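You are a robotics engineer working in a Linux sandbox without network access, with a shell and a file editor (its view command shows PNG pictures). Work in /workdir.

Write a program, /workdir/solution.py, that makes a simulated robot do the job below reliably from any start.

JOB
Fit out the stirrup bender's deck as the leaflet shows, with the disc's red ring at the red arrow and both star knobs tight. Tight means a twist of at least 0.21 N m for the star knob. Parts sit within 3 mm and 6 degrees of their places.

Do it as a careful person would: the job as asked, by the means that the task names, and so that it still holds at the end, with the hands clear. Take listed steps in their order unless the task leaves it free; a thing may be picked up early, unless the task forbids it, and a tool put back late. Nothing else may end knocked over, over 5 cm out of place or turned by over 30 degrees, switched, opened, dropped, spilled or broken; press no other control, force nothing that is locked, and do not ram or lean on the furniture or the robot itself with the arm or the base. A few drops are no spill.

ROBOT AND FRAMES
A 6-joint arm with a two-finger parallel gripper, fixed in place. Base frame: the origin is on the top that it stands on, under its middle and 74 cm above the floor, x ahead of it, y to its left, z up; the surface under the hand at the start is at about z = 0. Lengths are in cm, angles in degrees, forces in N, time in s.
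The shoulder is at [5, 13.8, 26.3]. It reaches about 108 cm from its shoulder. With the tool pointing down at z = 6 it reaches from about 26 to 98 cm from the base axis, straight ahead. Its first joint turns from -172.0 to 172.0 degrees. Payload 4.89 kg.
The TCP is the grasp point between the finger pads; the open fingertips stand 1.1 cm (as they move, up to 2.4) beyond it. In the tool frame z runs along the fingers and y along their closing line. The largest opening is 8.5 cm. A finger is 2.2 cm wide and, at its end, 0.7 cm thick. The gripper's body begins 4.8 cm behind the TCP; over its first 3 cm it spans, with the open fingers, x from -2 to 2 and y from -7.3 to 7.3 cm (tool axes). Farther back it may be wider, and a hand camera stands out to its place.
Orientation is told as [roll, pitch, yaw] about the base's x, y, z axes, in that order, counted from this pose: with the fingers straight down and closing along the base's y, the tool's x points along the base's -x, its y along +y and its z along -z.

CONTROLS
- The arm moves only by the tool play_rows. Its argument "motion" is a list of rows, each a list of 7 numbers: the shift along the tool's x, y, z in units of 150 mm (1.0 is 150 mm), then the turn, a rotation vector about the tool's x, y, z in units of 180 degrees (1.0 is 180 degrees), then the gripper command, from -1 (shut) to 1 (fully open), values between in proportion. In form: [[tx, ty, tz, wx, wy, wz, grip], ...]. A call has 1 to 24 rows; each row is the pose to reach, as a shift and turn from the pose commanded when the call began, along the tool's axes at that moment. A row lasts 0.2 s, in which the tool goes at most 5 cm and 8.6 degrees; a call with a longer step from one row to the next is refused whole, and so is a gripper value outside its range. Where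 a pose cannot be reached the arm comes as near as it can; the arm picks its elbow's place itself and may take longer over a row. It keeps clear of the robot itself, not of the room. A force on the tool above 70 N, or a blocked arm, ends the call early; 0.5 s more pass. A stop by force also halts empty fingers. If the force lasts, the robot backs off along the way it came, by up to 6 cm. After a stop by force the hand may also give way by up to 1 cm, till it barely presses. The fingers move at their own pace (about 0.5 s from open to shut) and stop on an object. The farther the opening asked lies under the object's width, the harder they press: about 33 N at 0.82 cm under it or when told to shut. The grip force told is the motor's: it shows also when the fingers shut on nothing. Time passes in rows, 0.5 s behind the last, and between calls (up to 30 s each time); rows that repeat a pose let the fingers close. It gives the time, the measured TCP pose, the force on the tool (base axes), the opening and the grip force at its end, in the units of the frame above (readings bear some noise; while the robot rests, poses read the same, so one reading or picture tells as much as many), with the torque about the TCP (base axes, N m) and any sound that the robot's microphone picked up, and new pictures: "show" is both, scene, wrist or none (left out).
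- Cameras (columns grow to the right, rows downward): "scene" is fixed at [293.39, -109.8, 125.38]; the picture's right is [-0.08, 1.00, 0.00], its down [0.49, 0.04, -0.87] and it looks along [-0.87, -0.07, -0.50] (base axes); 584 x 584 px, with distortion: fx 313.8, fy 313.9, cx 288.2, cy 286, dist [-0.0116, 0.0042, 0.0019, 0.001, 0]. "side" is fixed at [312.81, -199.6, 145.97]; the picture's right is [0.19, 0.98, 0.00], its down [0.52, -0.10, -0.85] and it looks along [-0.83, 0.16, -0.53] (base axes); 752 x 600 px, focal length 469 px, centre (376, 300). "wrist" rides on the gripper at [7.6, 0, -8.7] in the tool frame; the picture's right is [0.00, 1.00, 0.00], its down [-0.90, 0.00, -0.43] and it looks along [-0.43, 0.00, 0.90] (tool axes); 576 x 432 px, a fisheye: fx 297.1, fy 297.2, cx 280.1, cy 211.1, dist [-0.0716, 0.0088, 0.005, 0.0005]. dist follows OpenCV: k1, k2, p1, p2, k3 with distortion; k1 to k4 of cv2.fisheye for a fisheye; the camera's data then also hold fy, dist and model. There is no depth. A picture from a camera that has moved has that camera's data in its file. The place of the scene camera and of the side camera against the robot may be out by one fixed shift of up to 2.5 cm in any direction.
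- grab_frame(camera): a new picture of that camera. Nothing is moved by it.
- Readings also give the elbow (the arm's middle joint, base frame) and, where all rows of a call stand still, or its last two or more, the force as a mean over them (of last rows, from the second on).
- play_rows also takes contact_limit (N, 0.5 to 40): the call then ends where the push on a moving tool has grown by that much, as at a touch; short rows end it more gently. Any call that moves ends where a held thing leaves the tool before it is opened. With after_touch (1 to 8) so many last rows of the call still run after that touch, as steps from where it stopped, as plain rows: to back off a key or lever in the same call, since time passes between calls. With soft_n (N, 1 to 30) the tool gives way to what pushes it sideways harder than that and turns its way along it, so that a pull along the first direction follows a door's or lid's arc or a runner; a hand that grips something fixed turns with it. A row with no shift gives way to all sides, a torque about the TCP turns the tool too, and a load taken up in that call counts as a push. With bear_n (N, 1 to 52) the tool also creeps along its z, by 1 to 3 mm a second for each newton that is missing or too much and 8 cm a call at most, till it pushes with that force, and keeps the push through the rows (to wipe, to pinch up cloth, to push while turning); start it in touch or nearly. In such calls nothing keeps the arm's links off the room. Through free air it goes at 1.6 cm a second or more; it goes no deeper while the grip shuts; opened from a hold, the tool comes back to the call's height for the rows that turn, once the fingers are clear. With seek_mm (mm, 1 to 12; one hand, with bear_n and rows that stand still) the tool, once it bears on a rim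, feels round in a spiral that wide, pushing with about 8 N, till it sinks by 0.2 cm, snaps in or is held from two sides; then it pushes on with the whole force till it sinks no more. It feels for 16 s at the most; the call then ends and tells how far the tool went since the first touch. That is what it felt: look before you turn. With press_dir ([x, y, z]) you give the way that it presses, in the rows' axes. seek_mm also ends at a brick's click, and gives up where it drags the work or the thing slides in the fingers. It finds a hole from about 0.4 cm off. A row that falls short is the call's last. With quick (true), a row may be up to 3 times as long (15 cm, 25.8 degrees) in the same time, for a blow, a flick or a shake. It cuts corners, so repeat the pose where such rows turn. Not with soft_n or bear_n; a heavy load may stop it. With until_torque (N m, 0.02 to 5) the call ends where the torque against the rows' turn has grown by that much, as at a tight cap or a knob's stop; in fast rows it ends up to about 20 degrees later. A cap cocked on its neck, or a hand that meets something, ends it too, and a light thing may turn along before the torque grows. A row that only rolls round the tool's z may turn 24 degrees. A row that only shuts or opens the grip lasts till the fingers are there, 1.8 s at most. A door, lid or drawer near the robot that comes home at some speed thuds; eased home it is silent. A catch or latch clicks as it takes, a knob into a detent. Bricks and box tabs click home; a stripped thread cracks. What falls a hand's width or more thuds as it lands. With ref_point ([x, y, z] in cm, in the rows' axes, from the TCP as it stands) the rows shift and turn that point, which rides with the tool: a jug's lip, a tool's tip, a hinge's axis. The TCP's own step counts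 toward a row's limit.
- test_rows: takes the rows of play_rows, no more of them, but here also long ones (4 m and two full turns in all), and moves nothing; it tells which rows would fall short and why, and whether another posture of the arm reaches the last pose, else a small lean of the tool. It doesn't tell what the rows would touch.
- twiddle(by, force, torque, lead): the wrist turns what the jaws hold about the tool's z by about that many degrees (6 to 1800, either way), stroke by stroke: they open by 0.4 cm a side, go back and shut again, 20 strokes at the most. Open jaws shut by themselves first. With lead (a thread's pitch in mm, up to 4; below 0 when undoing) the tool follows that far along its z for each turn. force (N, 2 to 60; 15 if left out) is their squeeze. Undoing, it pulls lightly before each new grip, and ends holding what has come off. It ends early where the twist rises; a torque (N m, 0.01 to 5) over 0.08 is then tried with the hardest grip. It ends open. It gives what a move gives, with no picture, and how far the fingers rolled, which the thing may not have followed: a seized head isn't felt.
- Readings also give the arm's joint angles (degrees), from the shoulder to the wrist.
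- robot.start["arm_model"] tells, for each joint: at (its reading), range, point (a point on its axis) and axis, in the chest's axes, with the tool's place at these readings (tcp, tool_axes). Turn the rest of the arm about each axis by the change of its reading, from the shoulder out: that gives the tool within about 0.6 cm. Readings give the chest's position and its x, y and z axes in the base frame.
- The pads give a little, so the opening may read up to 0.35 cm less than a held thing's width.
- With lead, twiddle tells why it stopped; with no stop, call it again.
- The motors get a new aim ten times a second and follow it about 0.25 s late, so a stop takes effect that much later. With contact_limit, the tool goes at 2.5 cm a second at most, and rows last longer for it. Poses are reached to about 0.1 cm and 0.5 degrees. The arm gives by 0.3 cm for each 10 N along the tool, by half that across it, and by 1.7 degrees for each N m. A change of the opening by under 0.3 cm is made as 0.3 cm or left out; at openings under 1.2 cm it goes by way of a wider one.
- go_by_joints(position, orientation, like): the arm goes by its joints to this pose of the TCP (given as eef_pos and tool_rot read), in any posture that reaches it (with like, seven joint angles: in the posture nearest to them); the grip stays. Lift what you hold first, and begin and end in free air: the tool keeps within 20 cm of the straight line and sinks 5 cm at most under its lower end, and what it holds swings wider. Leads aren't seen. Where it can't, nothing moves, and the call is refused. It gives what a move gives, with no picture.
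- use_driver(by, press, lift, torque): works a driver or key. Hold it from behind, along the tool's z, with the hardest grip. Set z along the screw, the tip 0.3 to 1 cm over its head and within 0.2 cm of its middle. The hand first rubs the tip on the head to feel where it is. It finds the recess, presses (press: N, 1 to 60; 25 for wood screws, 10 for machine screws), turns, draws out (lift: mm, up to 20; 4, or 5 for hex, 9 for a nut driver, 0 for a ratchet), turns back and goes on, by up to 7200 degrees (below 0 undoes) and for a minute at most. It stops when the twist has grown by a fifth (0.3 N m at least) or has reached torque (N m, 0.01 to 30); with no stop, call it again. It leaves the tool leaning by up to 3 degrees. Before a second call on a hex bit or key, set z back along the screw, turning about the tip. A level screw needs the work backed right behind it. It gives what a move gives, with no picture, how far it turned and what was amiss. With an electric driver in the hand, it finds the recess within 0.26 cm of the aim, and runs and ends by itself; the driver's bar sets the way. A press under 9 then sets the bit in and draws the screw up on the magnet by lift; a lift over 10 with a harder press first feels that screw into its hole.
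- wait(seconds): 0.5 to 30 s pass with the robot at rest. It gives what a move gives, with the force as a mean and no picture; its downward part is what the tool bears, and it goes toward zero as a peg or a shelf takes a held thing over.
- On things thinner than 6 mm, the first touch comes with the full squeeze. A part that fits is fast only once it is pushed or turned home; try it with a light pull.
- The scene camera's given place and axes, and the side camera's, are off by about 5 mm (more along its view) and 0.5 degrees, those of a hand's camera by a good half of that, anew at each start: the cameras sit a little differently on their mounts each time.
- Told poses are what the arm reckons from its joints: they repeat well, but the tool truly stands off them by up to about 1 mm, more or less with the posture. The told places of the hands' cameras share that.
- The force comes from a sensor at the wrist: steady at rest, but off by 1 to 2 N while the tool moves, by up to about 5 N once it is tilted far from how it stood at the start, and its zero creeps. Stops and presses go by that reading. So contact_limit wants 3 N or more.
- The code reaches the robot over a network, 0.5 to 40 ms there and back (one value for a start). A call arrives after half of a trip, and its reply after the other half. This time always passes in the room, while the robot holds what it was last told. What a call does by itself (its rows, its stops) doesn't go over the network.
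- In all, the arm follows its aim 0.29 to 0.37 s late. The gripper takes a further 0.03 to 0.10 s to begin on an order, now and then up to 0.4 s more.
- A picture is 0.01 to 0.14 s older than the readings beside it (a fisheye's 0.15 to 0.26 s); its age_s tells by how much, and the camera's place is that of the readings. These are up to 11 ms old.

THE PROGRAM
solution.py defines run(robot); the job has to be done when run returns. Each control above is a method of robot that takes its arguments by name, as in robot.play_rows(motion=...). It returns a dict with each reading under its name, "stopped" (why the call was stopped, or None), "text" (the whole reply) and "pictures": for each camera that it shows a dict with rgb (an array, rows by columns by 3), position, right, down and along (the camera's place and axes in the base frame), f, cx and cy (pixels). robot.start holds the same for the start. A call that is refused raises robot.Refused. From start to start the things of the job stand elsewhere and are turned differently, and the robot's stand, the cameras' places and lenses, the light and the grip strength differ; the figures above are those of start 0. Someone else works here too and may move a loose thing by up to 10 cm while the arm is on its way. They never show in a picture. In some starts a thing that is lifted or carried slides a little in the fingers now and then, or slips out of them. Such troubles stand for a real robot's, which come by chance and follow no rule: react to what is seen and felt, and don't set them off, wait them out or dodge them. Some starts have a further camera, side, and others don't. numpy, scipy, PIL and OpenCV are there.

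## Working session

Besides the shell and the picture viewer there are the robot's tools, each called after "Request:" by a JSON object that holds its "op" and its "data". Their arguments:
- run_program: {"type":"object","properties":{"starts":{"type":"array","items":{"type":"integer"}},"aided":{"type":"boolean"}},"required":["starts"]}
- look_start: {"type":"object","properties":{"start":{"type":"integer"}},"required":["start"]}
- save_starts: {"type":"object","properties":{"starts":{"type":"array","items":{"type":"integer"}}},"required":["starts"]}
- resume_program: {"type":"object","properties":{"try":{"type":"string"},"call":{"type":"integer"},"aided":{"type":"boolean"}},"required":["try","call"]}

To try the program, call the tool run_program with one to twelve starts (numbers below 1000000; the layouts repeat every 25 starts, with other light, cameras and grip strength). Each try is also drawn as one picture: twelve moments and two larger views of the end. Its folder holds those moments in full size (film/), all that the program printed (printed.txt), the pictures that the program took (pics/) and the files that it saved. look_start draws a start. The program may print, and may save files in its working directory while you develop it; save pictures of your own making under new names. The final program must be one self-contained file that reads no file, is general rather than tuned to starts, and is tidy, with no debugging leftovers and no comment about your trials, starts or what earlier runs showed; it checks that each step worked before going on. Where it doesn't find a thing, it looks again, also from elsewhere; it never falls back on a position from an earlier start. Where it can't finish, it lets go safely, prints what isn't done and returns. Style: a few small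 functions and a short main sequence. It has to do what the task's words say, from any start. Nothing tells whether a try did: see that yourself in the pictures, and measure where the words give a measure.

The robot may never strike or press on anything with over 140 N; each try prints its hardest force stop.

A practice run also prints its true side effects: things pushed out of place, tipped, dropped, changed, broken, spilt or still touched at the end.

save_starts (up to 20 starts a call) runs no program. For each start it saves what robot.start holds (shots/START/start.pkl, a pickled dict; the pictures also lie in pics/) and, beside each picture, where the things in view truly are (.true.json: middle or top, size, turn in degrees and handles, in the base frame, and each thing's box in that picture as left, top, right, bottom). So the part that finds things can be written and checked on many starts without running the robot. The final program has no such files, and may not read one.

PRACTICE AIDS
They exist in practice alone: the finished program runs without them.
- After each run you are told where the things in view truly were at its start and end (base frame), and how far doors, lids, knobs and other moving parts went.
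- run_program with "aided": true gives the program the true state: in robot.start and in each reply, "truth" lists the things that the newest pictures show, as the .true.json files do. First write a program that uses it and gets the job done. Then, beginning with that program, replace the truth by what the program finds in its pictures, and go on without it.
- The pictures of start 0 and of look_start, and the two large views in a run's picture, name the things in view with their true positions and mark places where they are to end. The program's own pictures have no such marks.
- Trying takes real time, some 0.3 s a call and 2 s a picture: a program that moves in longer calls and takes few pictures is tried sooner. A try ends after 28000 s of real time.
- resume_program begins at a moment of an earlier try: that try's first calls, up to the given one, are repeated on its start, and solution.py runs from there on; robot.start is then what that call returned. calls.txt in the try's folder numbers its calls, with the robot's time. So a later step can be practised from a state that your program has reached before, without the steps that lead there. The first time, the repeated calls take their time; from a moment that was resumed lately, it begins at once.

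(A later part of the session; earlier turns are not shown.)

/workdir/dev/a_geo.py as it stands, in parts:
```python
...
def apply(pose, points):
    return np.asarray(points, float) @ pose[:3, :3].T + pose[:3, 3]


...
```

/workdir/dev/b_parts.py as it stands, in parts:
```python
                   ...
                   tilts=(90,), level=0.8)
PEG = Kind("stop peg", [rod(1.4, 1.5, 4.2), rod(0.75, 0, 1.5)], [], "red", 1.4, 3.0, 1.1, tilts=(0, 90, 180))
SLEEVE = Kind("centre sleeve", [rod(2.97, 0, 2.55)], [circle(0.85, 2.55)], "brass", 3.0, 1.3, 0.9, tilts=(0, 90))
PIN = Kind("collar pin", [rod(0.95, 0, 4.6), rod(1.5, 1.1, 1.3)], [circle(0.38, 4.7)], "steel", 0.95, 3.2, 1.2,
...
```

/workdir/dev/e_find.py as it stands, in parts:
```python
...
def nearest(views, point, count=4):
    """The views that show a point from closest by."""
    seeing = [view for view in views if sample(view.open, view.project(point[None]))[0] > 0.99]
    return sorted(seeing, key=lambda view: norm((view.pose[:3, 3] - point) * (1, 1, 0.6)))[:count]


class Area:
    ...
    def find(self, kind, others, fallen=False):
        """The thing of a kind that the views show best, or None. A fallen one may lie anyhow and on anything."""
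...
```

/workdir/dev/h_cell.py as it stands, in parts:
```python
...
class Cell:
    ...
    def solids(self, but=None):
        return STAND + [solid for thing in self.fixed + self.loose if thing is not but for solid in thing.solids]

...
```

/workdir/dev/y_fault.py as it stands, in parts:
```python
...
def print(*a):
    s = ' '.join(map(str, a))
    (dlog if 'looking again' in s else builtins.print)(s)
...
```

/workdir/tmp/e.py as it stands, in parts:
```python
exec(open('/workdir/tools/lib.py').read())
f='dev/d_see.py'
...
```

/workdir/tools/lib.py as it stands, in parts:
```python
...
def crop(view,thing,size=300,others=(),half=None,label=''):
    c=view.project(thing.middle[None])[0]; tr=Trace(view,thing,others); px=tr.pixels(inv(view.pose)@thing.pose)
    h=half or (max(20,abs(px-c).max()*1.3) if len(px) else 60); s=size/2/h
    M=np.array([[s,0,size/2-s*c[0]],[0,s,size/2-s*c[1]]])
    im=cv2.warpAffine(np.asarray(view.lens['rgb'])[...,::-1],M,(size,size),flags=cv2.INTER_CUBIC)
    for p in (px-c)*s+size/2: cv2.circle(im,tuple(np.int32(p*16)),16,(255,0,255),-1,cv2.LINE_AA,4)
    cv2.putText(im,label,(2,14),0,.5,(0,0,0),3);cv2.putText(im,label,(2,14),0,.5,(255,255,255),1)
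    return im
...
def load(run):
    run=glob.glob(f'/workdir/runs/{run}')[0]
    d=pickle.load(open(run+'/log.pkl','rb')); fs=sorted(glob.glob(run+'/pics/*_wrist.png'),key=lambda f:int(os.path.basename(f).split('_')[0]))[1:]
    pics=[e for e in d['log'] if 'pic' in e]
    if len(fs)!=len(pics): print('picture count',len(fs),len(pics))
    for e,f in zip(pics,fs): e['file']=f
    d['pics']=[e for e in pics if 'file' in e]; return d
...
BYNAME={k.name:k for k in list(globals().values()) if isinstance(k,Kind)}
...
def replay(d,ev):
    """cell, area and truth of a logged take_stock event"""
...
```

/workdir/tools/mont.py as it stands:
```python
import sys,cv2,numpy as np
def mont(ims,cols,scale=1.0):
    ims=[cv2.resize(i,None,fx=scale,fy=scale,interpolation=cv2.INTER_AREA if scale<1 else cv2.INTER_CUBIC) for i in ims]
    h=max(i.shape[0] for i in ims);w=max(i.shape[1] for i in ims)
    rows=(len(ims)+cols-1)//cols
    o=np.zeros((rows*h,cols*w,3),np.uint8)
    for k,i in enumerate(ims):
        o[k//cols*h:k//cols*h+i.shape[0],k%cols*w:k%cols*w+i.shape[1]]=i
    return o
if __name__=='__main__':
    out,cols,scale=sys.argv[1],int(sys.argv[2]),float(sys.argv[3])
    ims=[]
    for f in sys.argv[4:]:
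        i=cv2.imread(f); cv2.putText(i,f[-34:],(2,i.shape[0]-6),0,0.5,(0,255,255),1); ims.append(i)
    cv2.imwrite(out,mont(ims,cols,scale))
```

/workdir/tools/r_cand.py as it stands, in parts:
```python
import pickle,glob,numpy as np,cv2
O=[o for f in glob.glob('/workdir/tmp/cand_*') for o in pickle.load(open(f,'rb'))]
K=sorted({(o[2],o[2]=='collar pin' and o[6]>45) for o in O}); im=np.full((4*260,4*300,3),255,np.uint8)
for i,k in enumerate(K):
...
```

View /workdir/tmp/a.png

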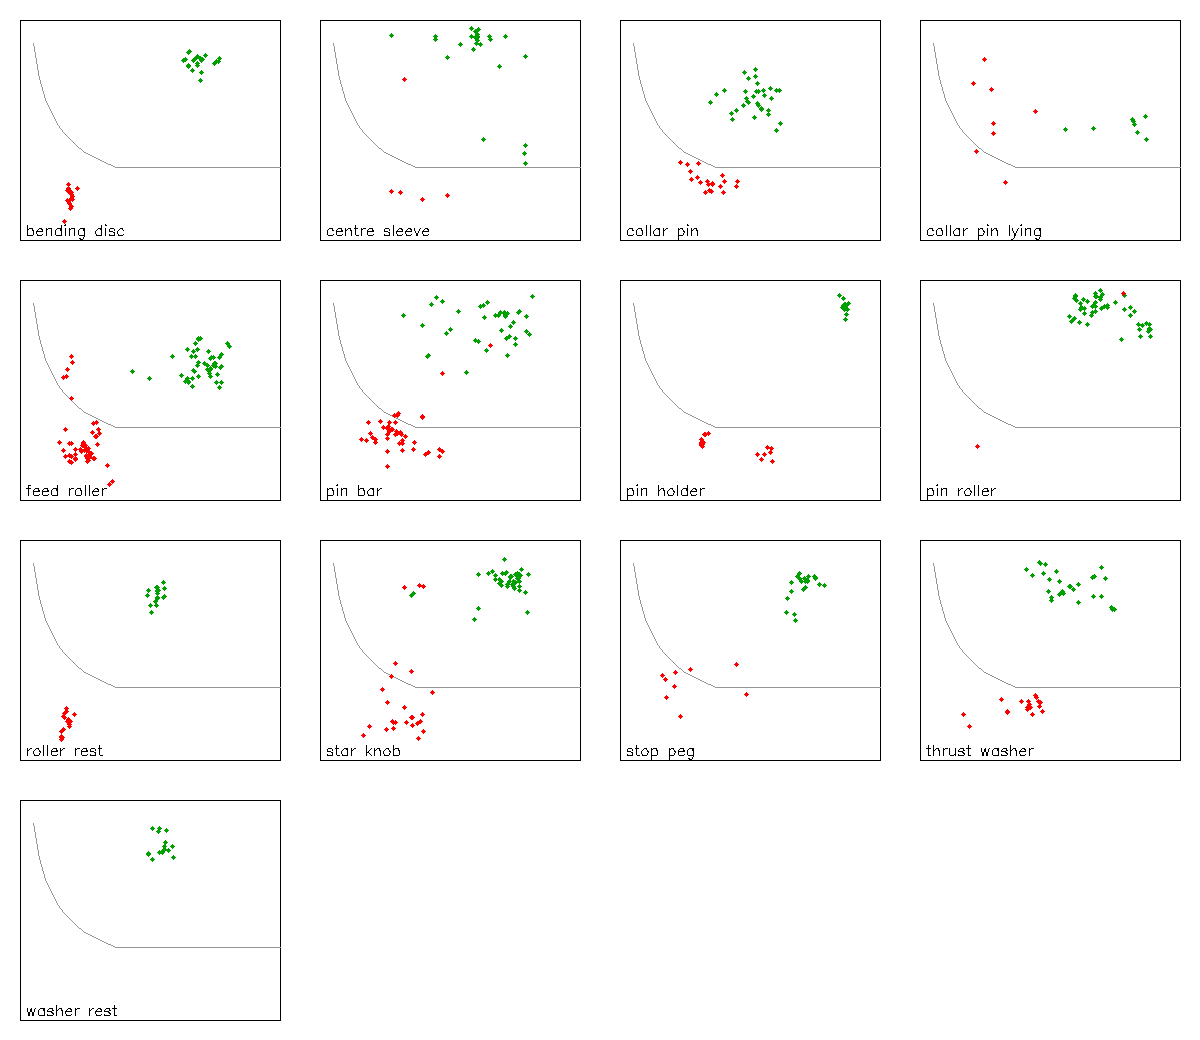

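```bash
cd /workdir && cat > tmp/t.py <<'EOF'
exec(open('/workdir/tools/lib.py').read())
O=[o for f in glob.glob('/workdir/tmp/cand_*') for o in pickle.load(open(f,'rb'))]
ims=[]
for o in O:
    if (o[2]=='centre sleeve' and ((o[3] and o[4]<.5) or (not o[3] and o[4]>.5))) or (o[2]=='collar pin' and not o[3] and o[4]*o[5]>.19) or (o[2]=='stop peg' and o[1]==794 and not o[3]):
        print(o); d=load(o[0]); cell,area,T=replay(d,[e for e in d['events'] if e['n']==o[1]][0])
        _m=merit; S={}
        def merit(f): S[id(f[0])]=f; return _m(f)
        t=area.find(BYNAME[o[2]],cell.solids(),o[1]>100); merit=_m
        if o[2]!='stop peg': t=min(S.values(),key=lambda f:norm(apply(inv(d['deck']),f[0].middle)-o[7]))[0]
        V=nearest(area.views,t.middle); ims+=[crop(V[min(k,len(V)-1)],t,180,cell.solids(),label=f'{o[0][9:]}:{o[1]}') for k in range(4)]
cv2.imwrite('tmp/a.png',mont(ims,8,1))
EOF
python3 tmp/t.py | sed 's/np.float64//g' | cut -c1-170
```

```text
('013_start13', 706, 'collar pin', 0, 0.8192560076713562, 0.24630552530288696, (94.0000936178803), array([30.19, 14.65,  0.69]))
('013_start18', 794, 'stop peg', 0, 0.4353579878807068, 0.44632649421691895, (0.00019309257056295868), array([-0.23, -5.16,  5.85]))
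('013_start18', 934, 'centre sleeve', 1, 0.4300195574760437, 0.7913077473640442, (89.99982453231979), array([-11.76,  15.19,   1.48]))
('013_start19', 1080, 'centre sleeve', 1, 0.3476049304008484, 0.7914823293685913, (89.99981241169083), array([ -8.36, -11.82,   1.48]))
('013_start19', 1111, 'centre sleeve', 1, 0.39395368099212646, 0.7862194776535034, (89.9993360264264), array([ -9.54, -10.49,   1.48]))
('013_start19', 1139, 'centre sleeve', 1, 0.4558393657207489, 0.6286286115646362, (89.99998773917443), array([ -9.4 , -10.43,   1.48]))
('014_start22', 552, 'collar pin', 0, 0.5858364701271057, 0.44255331158638, (94.00007454337573), array([26.12,  1.75,  0.68]))
('013_start15', 916, 'centre sleeve', 0, 0.7302054166793823, 0.3252512812614441, (77.35910585972111), array([-24.55,   9.5 ,   2.92]))Traceback (most recent call last):
  File "/workdir/tmp/t.py", line 11, in <module>
    V=nearest(area.views,t.middle); ims+=[crop(V[min(k,len(V)-1)],t,180,cell.solids(),label=f'{o[0][9:]}:{o[1]}') for k in range(4)]
                                               ~^^^^^^^^^^^^^^^^^
IndexError: list index out of range
```

View /workdir/tmp/a.png

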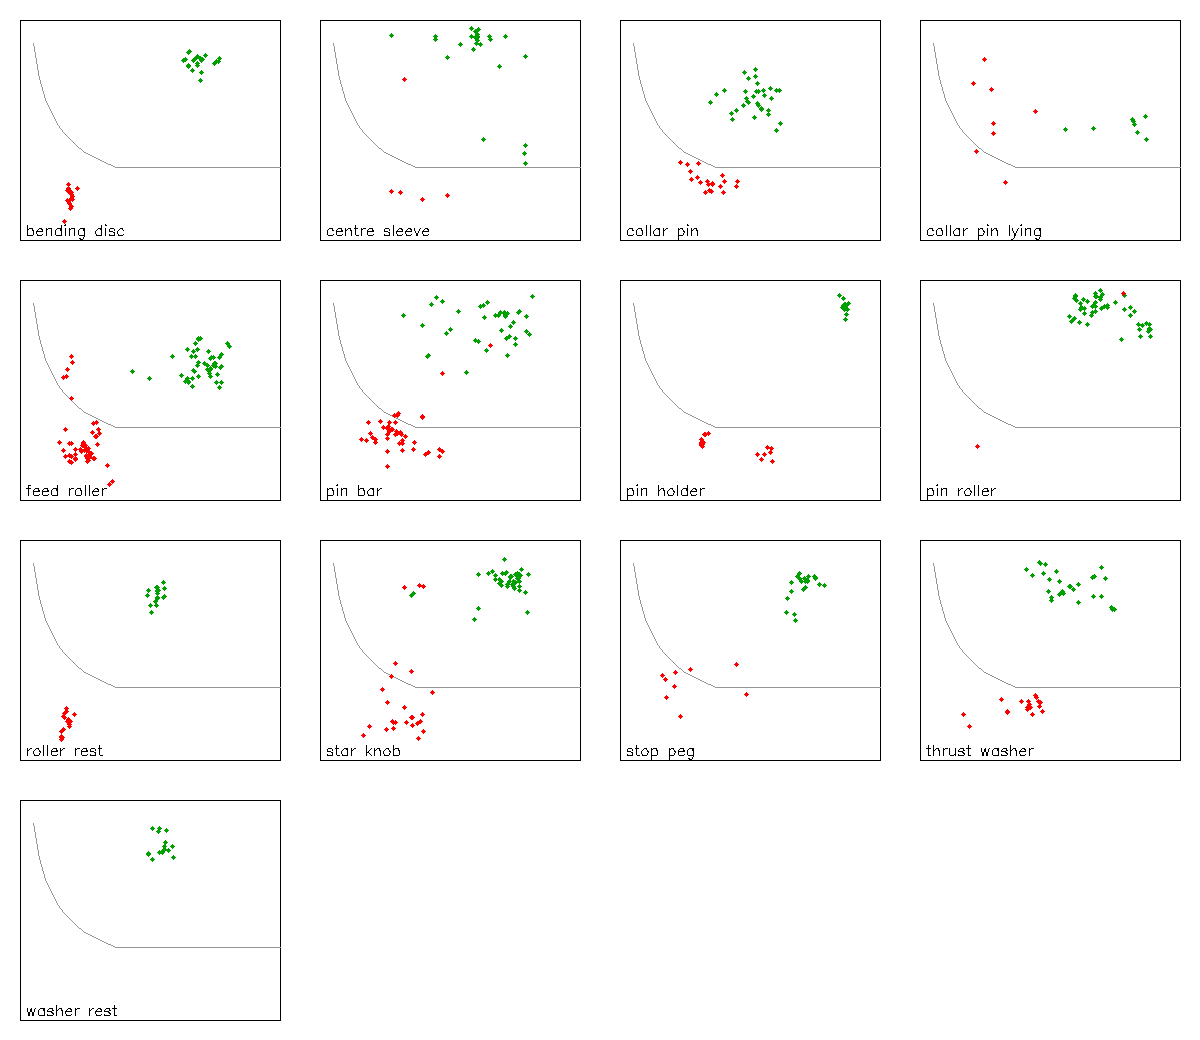

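```bash
cd /workdir; ls dev tools runs; cat dev/build.sh; wc -l dev/*.py
```

```text
dev:
a_geo.py
b_parts.py
base0.py
build.sh
c_body.py
d_see.py
e_find.py
f_arm.py
h_cell.py
k_grasp.py
kin.py
m_job.py
x_dev.py
y_aided.py
y_fault.py
y_main.py
y_probe.py
y_survey.py

runs:
003_start1
004_start0
005_start0
006_start17
007_start0
008_start17
008_start3
009_start0
010_start1
010_start10
010_start11
010_start12
010_start2
010_start3
010_start4
010_start5
010_start6
010_start7
010_start8
010_start9
011_start17
011_start2
011_start20
011_start8
012_start17
013_start13
013_start14
013_start15
013_start16
013_start17
013_start18
013_start19
013_start21
013_start22
013_start23
013_start24
013_start5
014_start12
014_start13
014_start14
014_start15
014_start16
014_start17
014_start18
014_start19
014_start21
014_start22
014_start23
014_start7
015_start18

tools:
ba0.py
c_pins.py
lib.py
mk_resume.py
mont.py
par.sh
r_cand.py
r_hand.py
r_hand2.py
r_look.py
selffit.py
t_cand.py
t_dims.py
t_events.py
t_find.py
t_hand.py
t_hand2.py
t_leaf.py
t_leaf2.py
t_look.py
t_lying.py
t_pins.py
t_pins2.py
t_plan.py
t_roller.py
t_roller2.py
t_survey.py
trace.py
v_event.py
vw.py
#!/bin/bash
cd /workdir
if [ $1 = final ]; then cat dev/[a-w]_*.py > solution.py
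else (echo 'import os; os.environ["OPENBLAS_NUM_THREADS"] = os.environ["OMP_NUM_THREADS"] = "1"'; cat dev/[a-w]_*.py dev/x_dev.py dev/y_$1.py) > solution.py; fi
python3 -m py_compile solution.py
  119 dev/a_geo.py
   88 dev/b_parts.py
   34 dev/base0.py
   87 dev/c_body.py
  247 dev/d_see.py
  125 dev/e_find.py
  101 dev/f_arm.py
  182 dev/h_cell.py
  151 dev/k_grasp.py
   44 dev/kin.py
  273 dev/m_job.py
   30 dev/x_dev.py
   32 dev/y_aided.py
   90 dev/y_fault.py
   64 dev/y_main.py
   19 dev/y_probe.py
   13 dev/y_survey.py
 1699 total
```

```bash
cd /workdir; cat dev/a_geo.py dev/b_parts.py dev/c_body.py
```

```text
"""Fits out the stirrup bender's deck, part by part, by the wrist camera and by touch.

Lengths are in cm and angles in degrees. A pose is a 4 x 4 matrix in the base frame. The deck's own
frame has its origin on the bench under the spindle, with the red arrow on its -y side.
"""
from dataclasses import dataclass, field
from functools import cached_property, reduce
from itertools import product

import cv2
import numpy as np
from numpy.linalg import inv, norm
from scipy.spatial.transform import Rotation


# ---------------------------------------------------------------- geometry

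def shift(x=0.0, y=0.0, z=0.0):
    pose = np.eye(4)
    pose[:3, 3] = x, y, z
    return pose


def turn(x=0.0, y=0.0, z=0.0):
    pose = np.eye(4)
    pose[:3, :3] = cv2.Rodrigues(np.radians([x, y, z], dtype=float))[0]
    return pose


def nudge(step):
    return shift(*step[:3]) @ turn(*step[3:])


def rotvec(pose):
    return Rotation.from_matrix(pose[:3, :3]).as_rotvec(degrees=True)


def apply(pose, points):
    return np.asarray(points, float) @ pose[:3, :3].T + pose[:3, 3]


def moved(pose, step):
    """The pose shifted along, and turned in place about, the base axes."""
    return shift(*pose[:3, 3]) @ nudge(step) @ shift(*-pose[:3, 3]) @ pose


def heading(pose):
    return np.degrees(np.arctan2(pose[1, 0], pose[0, 0]))


def lean(pose):
    """The angle between a pose's z axis and the vertical line."""
    return np.degrees(np.arccos(min(1.0, abs(pose[2, 2]))))


def line(start, end, step=2.0):
    """Poses on the straight way from start to end."""
    change = inv(start) @ end
    way = np.r_[change[:3, 3], rotvec(change)]
    count = int(max(norm(way[:3]) / step, norm(way[3:]) / 7)) + 1
    return [start @ nudge(way * k / count) for k in range(1, count + 1)]


DOWN = turn(y=180)


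@dataclass
class Solid:
    """An upright box or, if round, a cylinder; half holds half its sizes."""
    pose: np.ndarray
    half: np.ndarray
    round: bool = False
    lobes: float = 0.0
    colour: str = "black"

    def at(self, pose, colour="black"):
        return Solid(pose @ self.pose, self.half, self.round, self.lobes, colour)

    def distance(self, points):
        x, y, z = np.abs((points - self.pose[:3, 3]) @ self.pose[:3, :3]).T
        x, y = (np.sqrt(x * x + y * y), 0) if self.round else (x, y)
        over = x - self.half[0], y - self.half[1], z - self.half[2]
        return (np.sqrt(sum(np.maximum(d, 0) ** 2 for d in over)) + np.minimum(reduce(np.maximum, over), 0)).T

    def rim(self):
        """Points round the solid's waist, anticlockwise."""
        x, y, _ = self.half
        return circle(x, lobes=self.lobes) if self.round else polygon([(x, y), (-x, y), (-x, -y), (x, -y)])

    def edges(self):
        """Points round the solid's foot and top."""
        return apply(self.pose, np.vstack([self.rim() + (0, 0, z) for z in (-self.half[2], self.half[2])]))


def box(width, length, bottom, top, x=0.0, y=0.0):
    return Solid(shift(x, y, (bottom + top) / 2), np.array([width, length, top - bottom]) / 2)


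def rod(diameter, bottom, top, x=0.0, y=0.0, lobes=0.0):
    return Solid(shift(x, y, (bottom + top) / 2), np.array([diameter, diameter, top - bottom]) / 2, True, lobes)


def circle(radius, z=0.0, x=0.0, y=0.0, lobes=0.0):
    angle = np.linspace(0, 2 * np.pi, 12 * int(2 + radius + 4 * lobes), endpoint=False)
    radius = radius - lobes * (1 - np.cos(6 * angle)) / 2
    return np.c_[x + radius * np.cos(angle), y + radius * np.sin(angle), z + 0 * angle]


def polygon(corners, z=0.0):
    corners = np.c_[corners, np.full(len(corners), z)]
    sides = zip(corners, np.roll(corners, -1, 0))
    return np.vstack([np.linspace(a, b, 7 + int(1.5 * norm(b - a)), endpoint=False) for a, b in sides])


def clearance(points, solids):
    """Each point's distance from the nearest solid."""
    return reduce(np.minimum, (solid.distance(points) for solid in solids))


# ---------------------------------------------------------------- the things of the job

@dataclass(eq=False)
class Kind:
    """A thing's shape, with z up as it is fitted, and how it is held."""
    name: str
    solids: list
    marks: list = field(default_factory=list)  # outlines of holes and paint, seen from above
    colour: str = "black"
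    width: float = 0.0  # between the fingers
    grip: float = 0.0  # height of the gripped point
    depth: float = 0.0  # how far the fingertips reach past that point
    repeat: int = 0  # it looks the same after this turn about z; 0 if after any
    tilts: tuple = (0,)  # the turns about y in which it can lie on a flat top
    level: float = 0.0  # the height at which it is laid out


@dataclass(eq=False)
class Thing:
    kind: Kind
    pose: np.ndarray

    @property
    def solids(self):
        return [solid.at(self.pose, self.kind.colour) for solid in self.kind.solids]

    @property
    def middle(self):
        return apply(self.pose, self.kind.solids[0].pose[:3, 3])

    @property
    def points(self):
        return np.vstack([solid.edges() for solid in self.solids])

    def turned(self, rotation):
        """The thing turned in place about the base axes."""
        return Thing(self.kind, shift(*self.middle) @ rotation @ shift(*-self.middle) @ self.pose)

    def resting(self, level=0.0):
        """The thing raised or lowered until it lies on a level."""
        return Thing(self.kind, shift(z=level - self.points[:, 2].min()) @ self.pose)


SIDES = (-1, 1)
WASHER = Kind("thrust washer", [rod(4.57, 0, 0.36)], [circle(1.07, 0.36)], "brass", 4.6, 0.2, 0.15, level=1.2)
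DISC = Kind("bending disc", [rod(9, 0, 1.15), rod(1.6, 1.4, 4.85), rod(2.45, 1.15, 1.4)],
            [circle(0.52, 1.15, x, y) for x, y in ((3.3, 0), (0, 3.3), (-3.3, 0), (0, -3.3))]
            + [circle(1.1, 1.15, 0, -3.3)], "steel", 1.6, 3.6, 1.5, 360)
BAR = Kind("pin bar", [box(2.2, 14.8, 0, 1.6)],
           [circle(r, 1.6, 0, s * y) for s in SIDES for r, y in ((0.52, 1.1), (0.52, 3.3), (0.43, 6.2))],
           "black", 2.2, 0.8, 0.55, 180, tilts=(0, 90))
KNOB = Kind("star knob", [rod(3.16, 0.9, 2.2, lobes=0.32), rod(1.7, 0, 0.9)], [circle(0.41, 2.2)],
            "black", 3.2, 1.55, 0.9, 60, tilts=(0, 52, 90, 180))
FEED_ROLLER = Kind("feed roller", [rod(1.97, -3.95, 3.95), rod(0.72, -5.3, 5.3)], [], "steel", 2.0, 0, 0.75,
                   tilts=(90,), level=0.8)
PEG = Kind("stop peg", [rod(1.4, 1.5, 4.2), rod(0.75, 0, 1.5)], [], "red", 1.4, 3.0, 1.1, tilts=(0, 90, 180))
SLEEVE = Kind("centre sleeve", [rod(2.97, 0, 2.55)], [circle(0.85, 2.55)], "brass", 3.0, 1.3, 0.9, tilts=(0, 90))
PIN = Kind("collar pin", [rod(0.95, 0, 4.6), rod(1.5, 1.1, 1.3)], [circle(0.38, 4.7)], "steel", 0.95, 3.2, 1.2,
           tilts=(0, 94))
PIN_ROLLER = Kind("pin roller", [rod(2.17, 0, 2.55)], [circle(0.53, 2.55)], "blue", 2.2, 1.3, 0.9, tilts=(0, 90))

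WASHER_REST = Kind("washer rest", [box(2.4, 7.6, 0, 1.2)], colour="wood", repeat=180)
ROLLER_REST = Kind("roller rest", [box(10.4, 9, 0, 0.5), box(1, 9, 0, 2, -4.7), box(1, 9, 0, 2, 4.7)],
                   colour="wood", repeat=180)
HOLDER = Kind("pin holder", [box(14.4, 3.6, 0, 1.6)], [circle(0.52, 1.6, x) for x in (-5, 0, 5)], "wood", repeat=180)

DECK_TOP = 3.0
DECK = Kind("deck", [box(20, 17, 0, DECK_TOP)],
            [circle(0.41, DECK_TOP, x, y) for x, y in ((-3.1, 5.6), (0, 6.4), (3.1, 5.6))]
            + [polygon([(0, -5.1), (-0.77, -6.6), (0.77, -6.6)], DECK_TOP + 0.02)], "brass")
FITTINGS = Kind("spindle, studs, brackets and feet", [rod(1.95, 3, 4.3)] + [
    solid for x, y in product(SIDES, SIDES) for solid in (
        rod(0.75, 3, 5.2 + 0.2 * y, 7.6 * x, 6.2 * y), box(5.4, 0.7, 0, 3.1, 12.7 * x, 4.65 * y),
        box(3.5, 0.7, 3.1, 4.5, 13.7 * x, 4.65 * y), box(2.6, 2.2, 0, 0.9, 4.3 * x, 9.6 * y))])
BOUNDS = Kind("wall behind the bench, and the next bench", [box(400, 40, 0, 200, 0, 66), box(40, 400, 0, 40, -100)])
LEAFLET_SLANT = 27
LEAFLET = Kind("leaflet", [box(42, 0.1, 0, 29.7).at(turn(x=-LEAFLET_SLANT))], repeat=360)
LEAFLET_MARGIN = Kind("leaflet's lower margin", [box(42, 1.5, 0, 1)], colour="paper", repeat=180)
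LEAFLET_PROP = Kind("leaflet's prop", [box(42, 1.4, 0, 0.8), box(42, 19, 0, 2.5, 0, 10.2),
                                       box(42, 13, 2.5, 12, 0, 13), box(42, 7, 12, 22, 0, 15)])
MAST = rod(6, 10, 110, -9, -16)
STAND = [box(27, 34.5, 7.5, 10, 1, -4.75), rod(20, 0, 7.5), rod(15, 10, 33, 6), MAST]
STAND_BERTH = [box(29.3, 36.8, 6.35, 11, 1, -4.75), rod(22.4, 0, 7.5), rod(19.5, 10, 34, 6)]  # the arm will not enter it

STOCK = {DISC: 1, BAR: 2, FEED_ROLLER: 2, WASHER: 1, SLEEVE: 1, KNOB: 2, PEG: 1, PIN_ROLLER: 2,
         HOLDER: 1, ROLLER_REST: 1, WASHER_REST: 1, PIN: 2}


# ---------------------------------------------------------------- the robot's build

SHOULDER = np.array([6.0, 0.0, 26.3])
UPPER_ARM, FOREARM, WRIST_SIDE, WRIST_LINK, HAND_LENGTH = 42.5, 39.22, 13.4, 10.0, 24.2
JOINT_LOW, JOINT_HIGH = np.array([[-165, -90, 12, -60, 20, -172], [165, 108, 158, 265, 160, 172]])
RAISED = np.array([0, -5, 105, 100, 90, 0])  # joint angles that hold the hand close in and over the leaflet's height
WIDE = 8.5
CAMERA = shift(7.6, 0, -8.7) @ turn(y=-25.5) @ turn(z=90)


def bearing(points):
    """The direction of points as seen from the first joint's axis."""
    return np.degrees(np.arctan2(points[..., 1], points[..., 0] - SHOULDER[0]))


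def joints_for(tool):
    """The six joint angles that give a tool pose with the elbow up; None if it is out of reach."""
    along = tool[:3, 2]
    wrist = tool[:3, 3] - HAND_LENGTH * along - SHOULDER
    with np.errstate(invalid="ignore", divide="ignore"):
        pan = np.arctan2(wrist[1], wrist[0]) - np.arcsin(WRIST_SIDE / norm(wrist[:2]))
        back = turn(z=-np.degrees(pan))[:3, :3]
        (x, y, z), wrist = (back @ tool[:3, :3]).T, back @ wrist
        pitch = np.arctan2(-z[0], -z[2])
        link = np.array([np.cos(pitch), 0, -np.sin(pitch)])
        out, _, up = wrist - WRIST_LINK * link
        elbow = np.arccos((out ** 2 + up ** 2 - UPPER_ARM ** 2 - FOREARM ** 2) / (2 * UPPER_ARM * FOREARM))
        lift = np.arctan2(out, up) - np.arctan2(FOREARM * np.sin(elbow), UPPER_ARM + FOREARM * np.cos(elbow))
        joints = np.degrees([pan, lift, elbow, lift + elbow - pitch, np.arccos(z[1]), np.arctan2(y @ link, -x @ link)])
    return joints if np.all((JOINT_LOW < joints) & (joints < JOINT_HIGH)) else None


def links_at(joints):
    """The poses of upper arm, forearm and tool."""
    pan, lift, elbow, pitch, sway, roll = joints
    upper = shift(*SHOULDER) @ turn(z=pan) @ turn(y=lift)
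    fore = upper @ shift(z=UPPER_ARM) @ turn(y=elbow)
    wrist = fore @ shift(0, WRIST_SIDE, FOREARM) @ turn(y=-pitch) @ shift(WRIST_LINK)
    return upper, fore, wrist @ turn(x=90 - sway) @ shift(z=-HAND_LENGTH) @ turn(z=-roll) @ DOWN


def tip_reach(gap):
    """How far the fingertips stand beyond the TCP at an opening."""
    return np.sqrt(5.715 ** 2 - (gap / 2 - 0.62) ** 2) - 3.3


def hand_blocks(gap):
    """The fingers and the gripper's body as convex clouds of points in the tool frame."""
    y, z = gap / 2, tip_reach(gap)
    sections = [((1.1, y, y + 0.7, z), (1.1, y, y + 0.8, z - 1.8)),
                ((1.1, y, y + 1.3, z - 1.8), (1.1, y, y + 1.5, z - 3.7)),
                ((1.4, y, y + 2.2, z - 3.7), (2.0, y / 2, 5.9 + y / 3, -6.3)),
                ((2.0, 0, 3.0, -5.8), (3.8, 0, 6.0, -8.0))]
    return [np.array([(x, side * across, along) for half, inner, outer, along in np.linspace(*ends, 4)
                      for x in np.linspace(-half, half, 4) for across in np.linspace(inner, outer, 3)])
            for ends in sections for side in SIDES]


def arm_solids(joints):
    """Shoulder, upper arm and forearm."""
    upper, fore, _ = links_at(joints)
    return [rod(14, -21, 7).at(upper @ turn(x=90)), rod(12, -7, UPPER_ARM + 6, 0, 13.8).at(upper),
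            rod(10, -6, FOREARM - 8).at(fore)]


def room_with(joints, points, solids):
    """The least distance of the arm, and of points that ride on the tool, from the solids."""
    upper, fore, tool = links_at(joints)
    upper_arm = apply(upper, np.linspace((0, 13.8, 0), (0, 13.8, UPPER_ARM), 9))
    forearm = apply(fore, np.linspace((0, 0, 0), (0, 0, FOREARM), 9))
    balls = np.vstack([apply(tool, [(7.8, 0, -10), (0, -3.5, -6.5), (0, 3.5, -6.5)]),  # camera and knuckles
                       apply(tool, np.linspace((0, 0, -11), (0, 0, -26), 4)),
                       apply(fore, [(0, WRIST_SIDE, FOREARM)]), forearm[5:]])
    radii = np.r_[3.5, 2.4, 2.4, [5] * 4, [6.5] * 5]
    meets_itself = (rod(14, -7, UPPER_ARM, 0, 13.8).at(upper).distance(balls) < radii).any()
    if meets_itself or MAST.distance(np.vstack([upper_arm, forearm])).min() < 7.2:
        return -np.inf
    distance = clearance(np.vstack([balls, apply(tool, points)]), solids + STAND_BERTH)
    distance[:len(radii)] = np.minimum(distance[:len(radii)], balls[:, 2]) - radii
    return distance.min()


def room_at(tool, points, solids):
    joints = joints_for(tool)
    return -np.inf if joints is None else room_with(joints, points, solids)
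```

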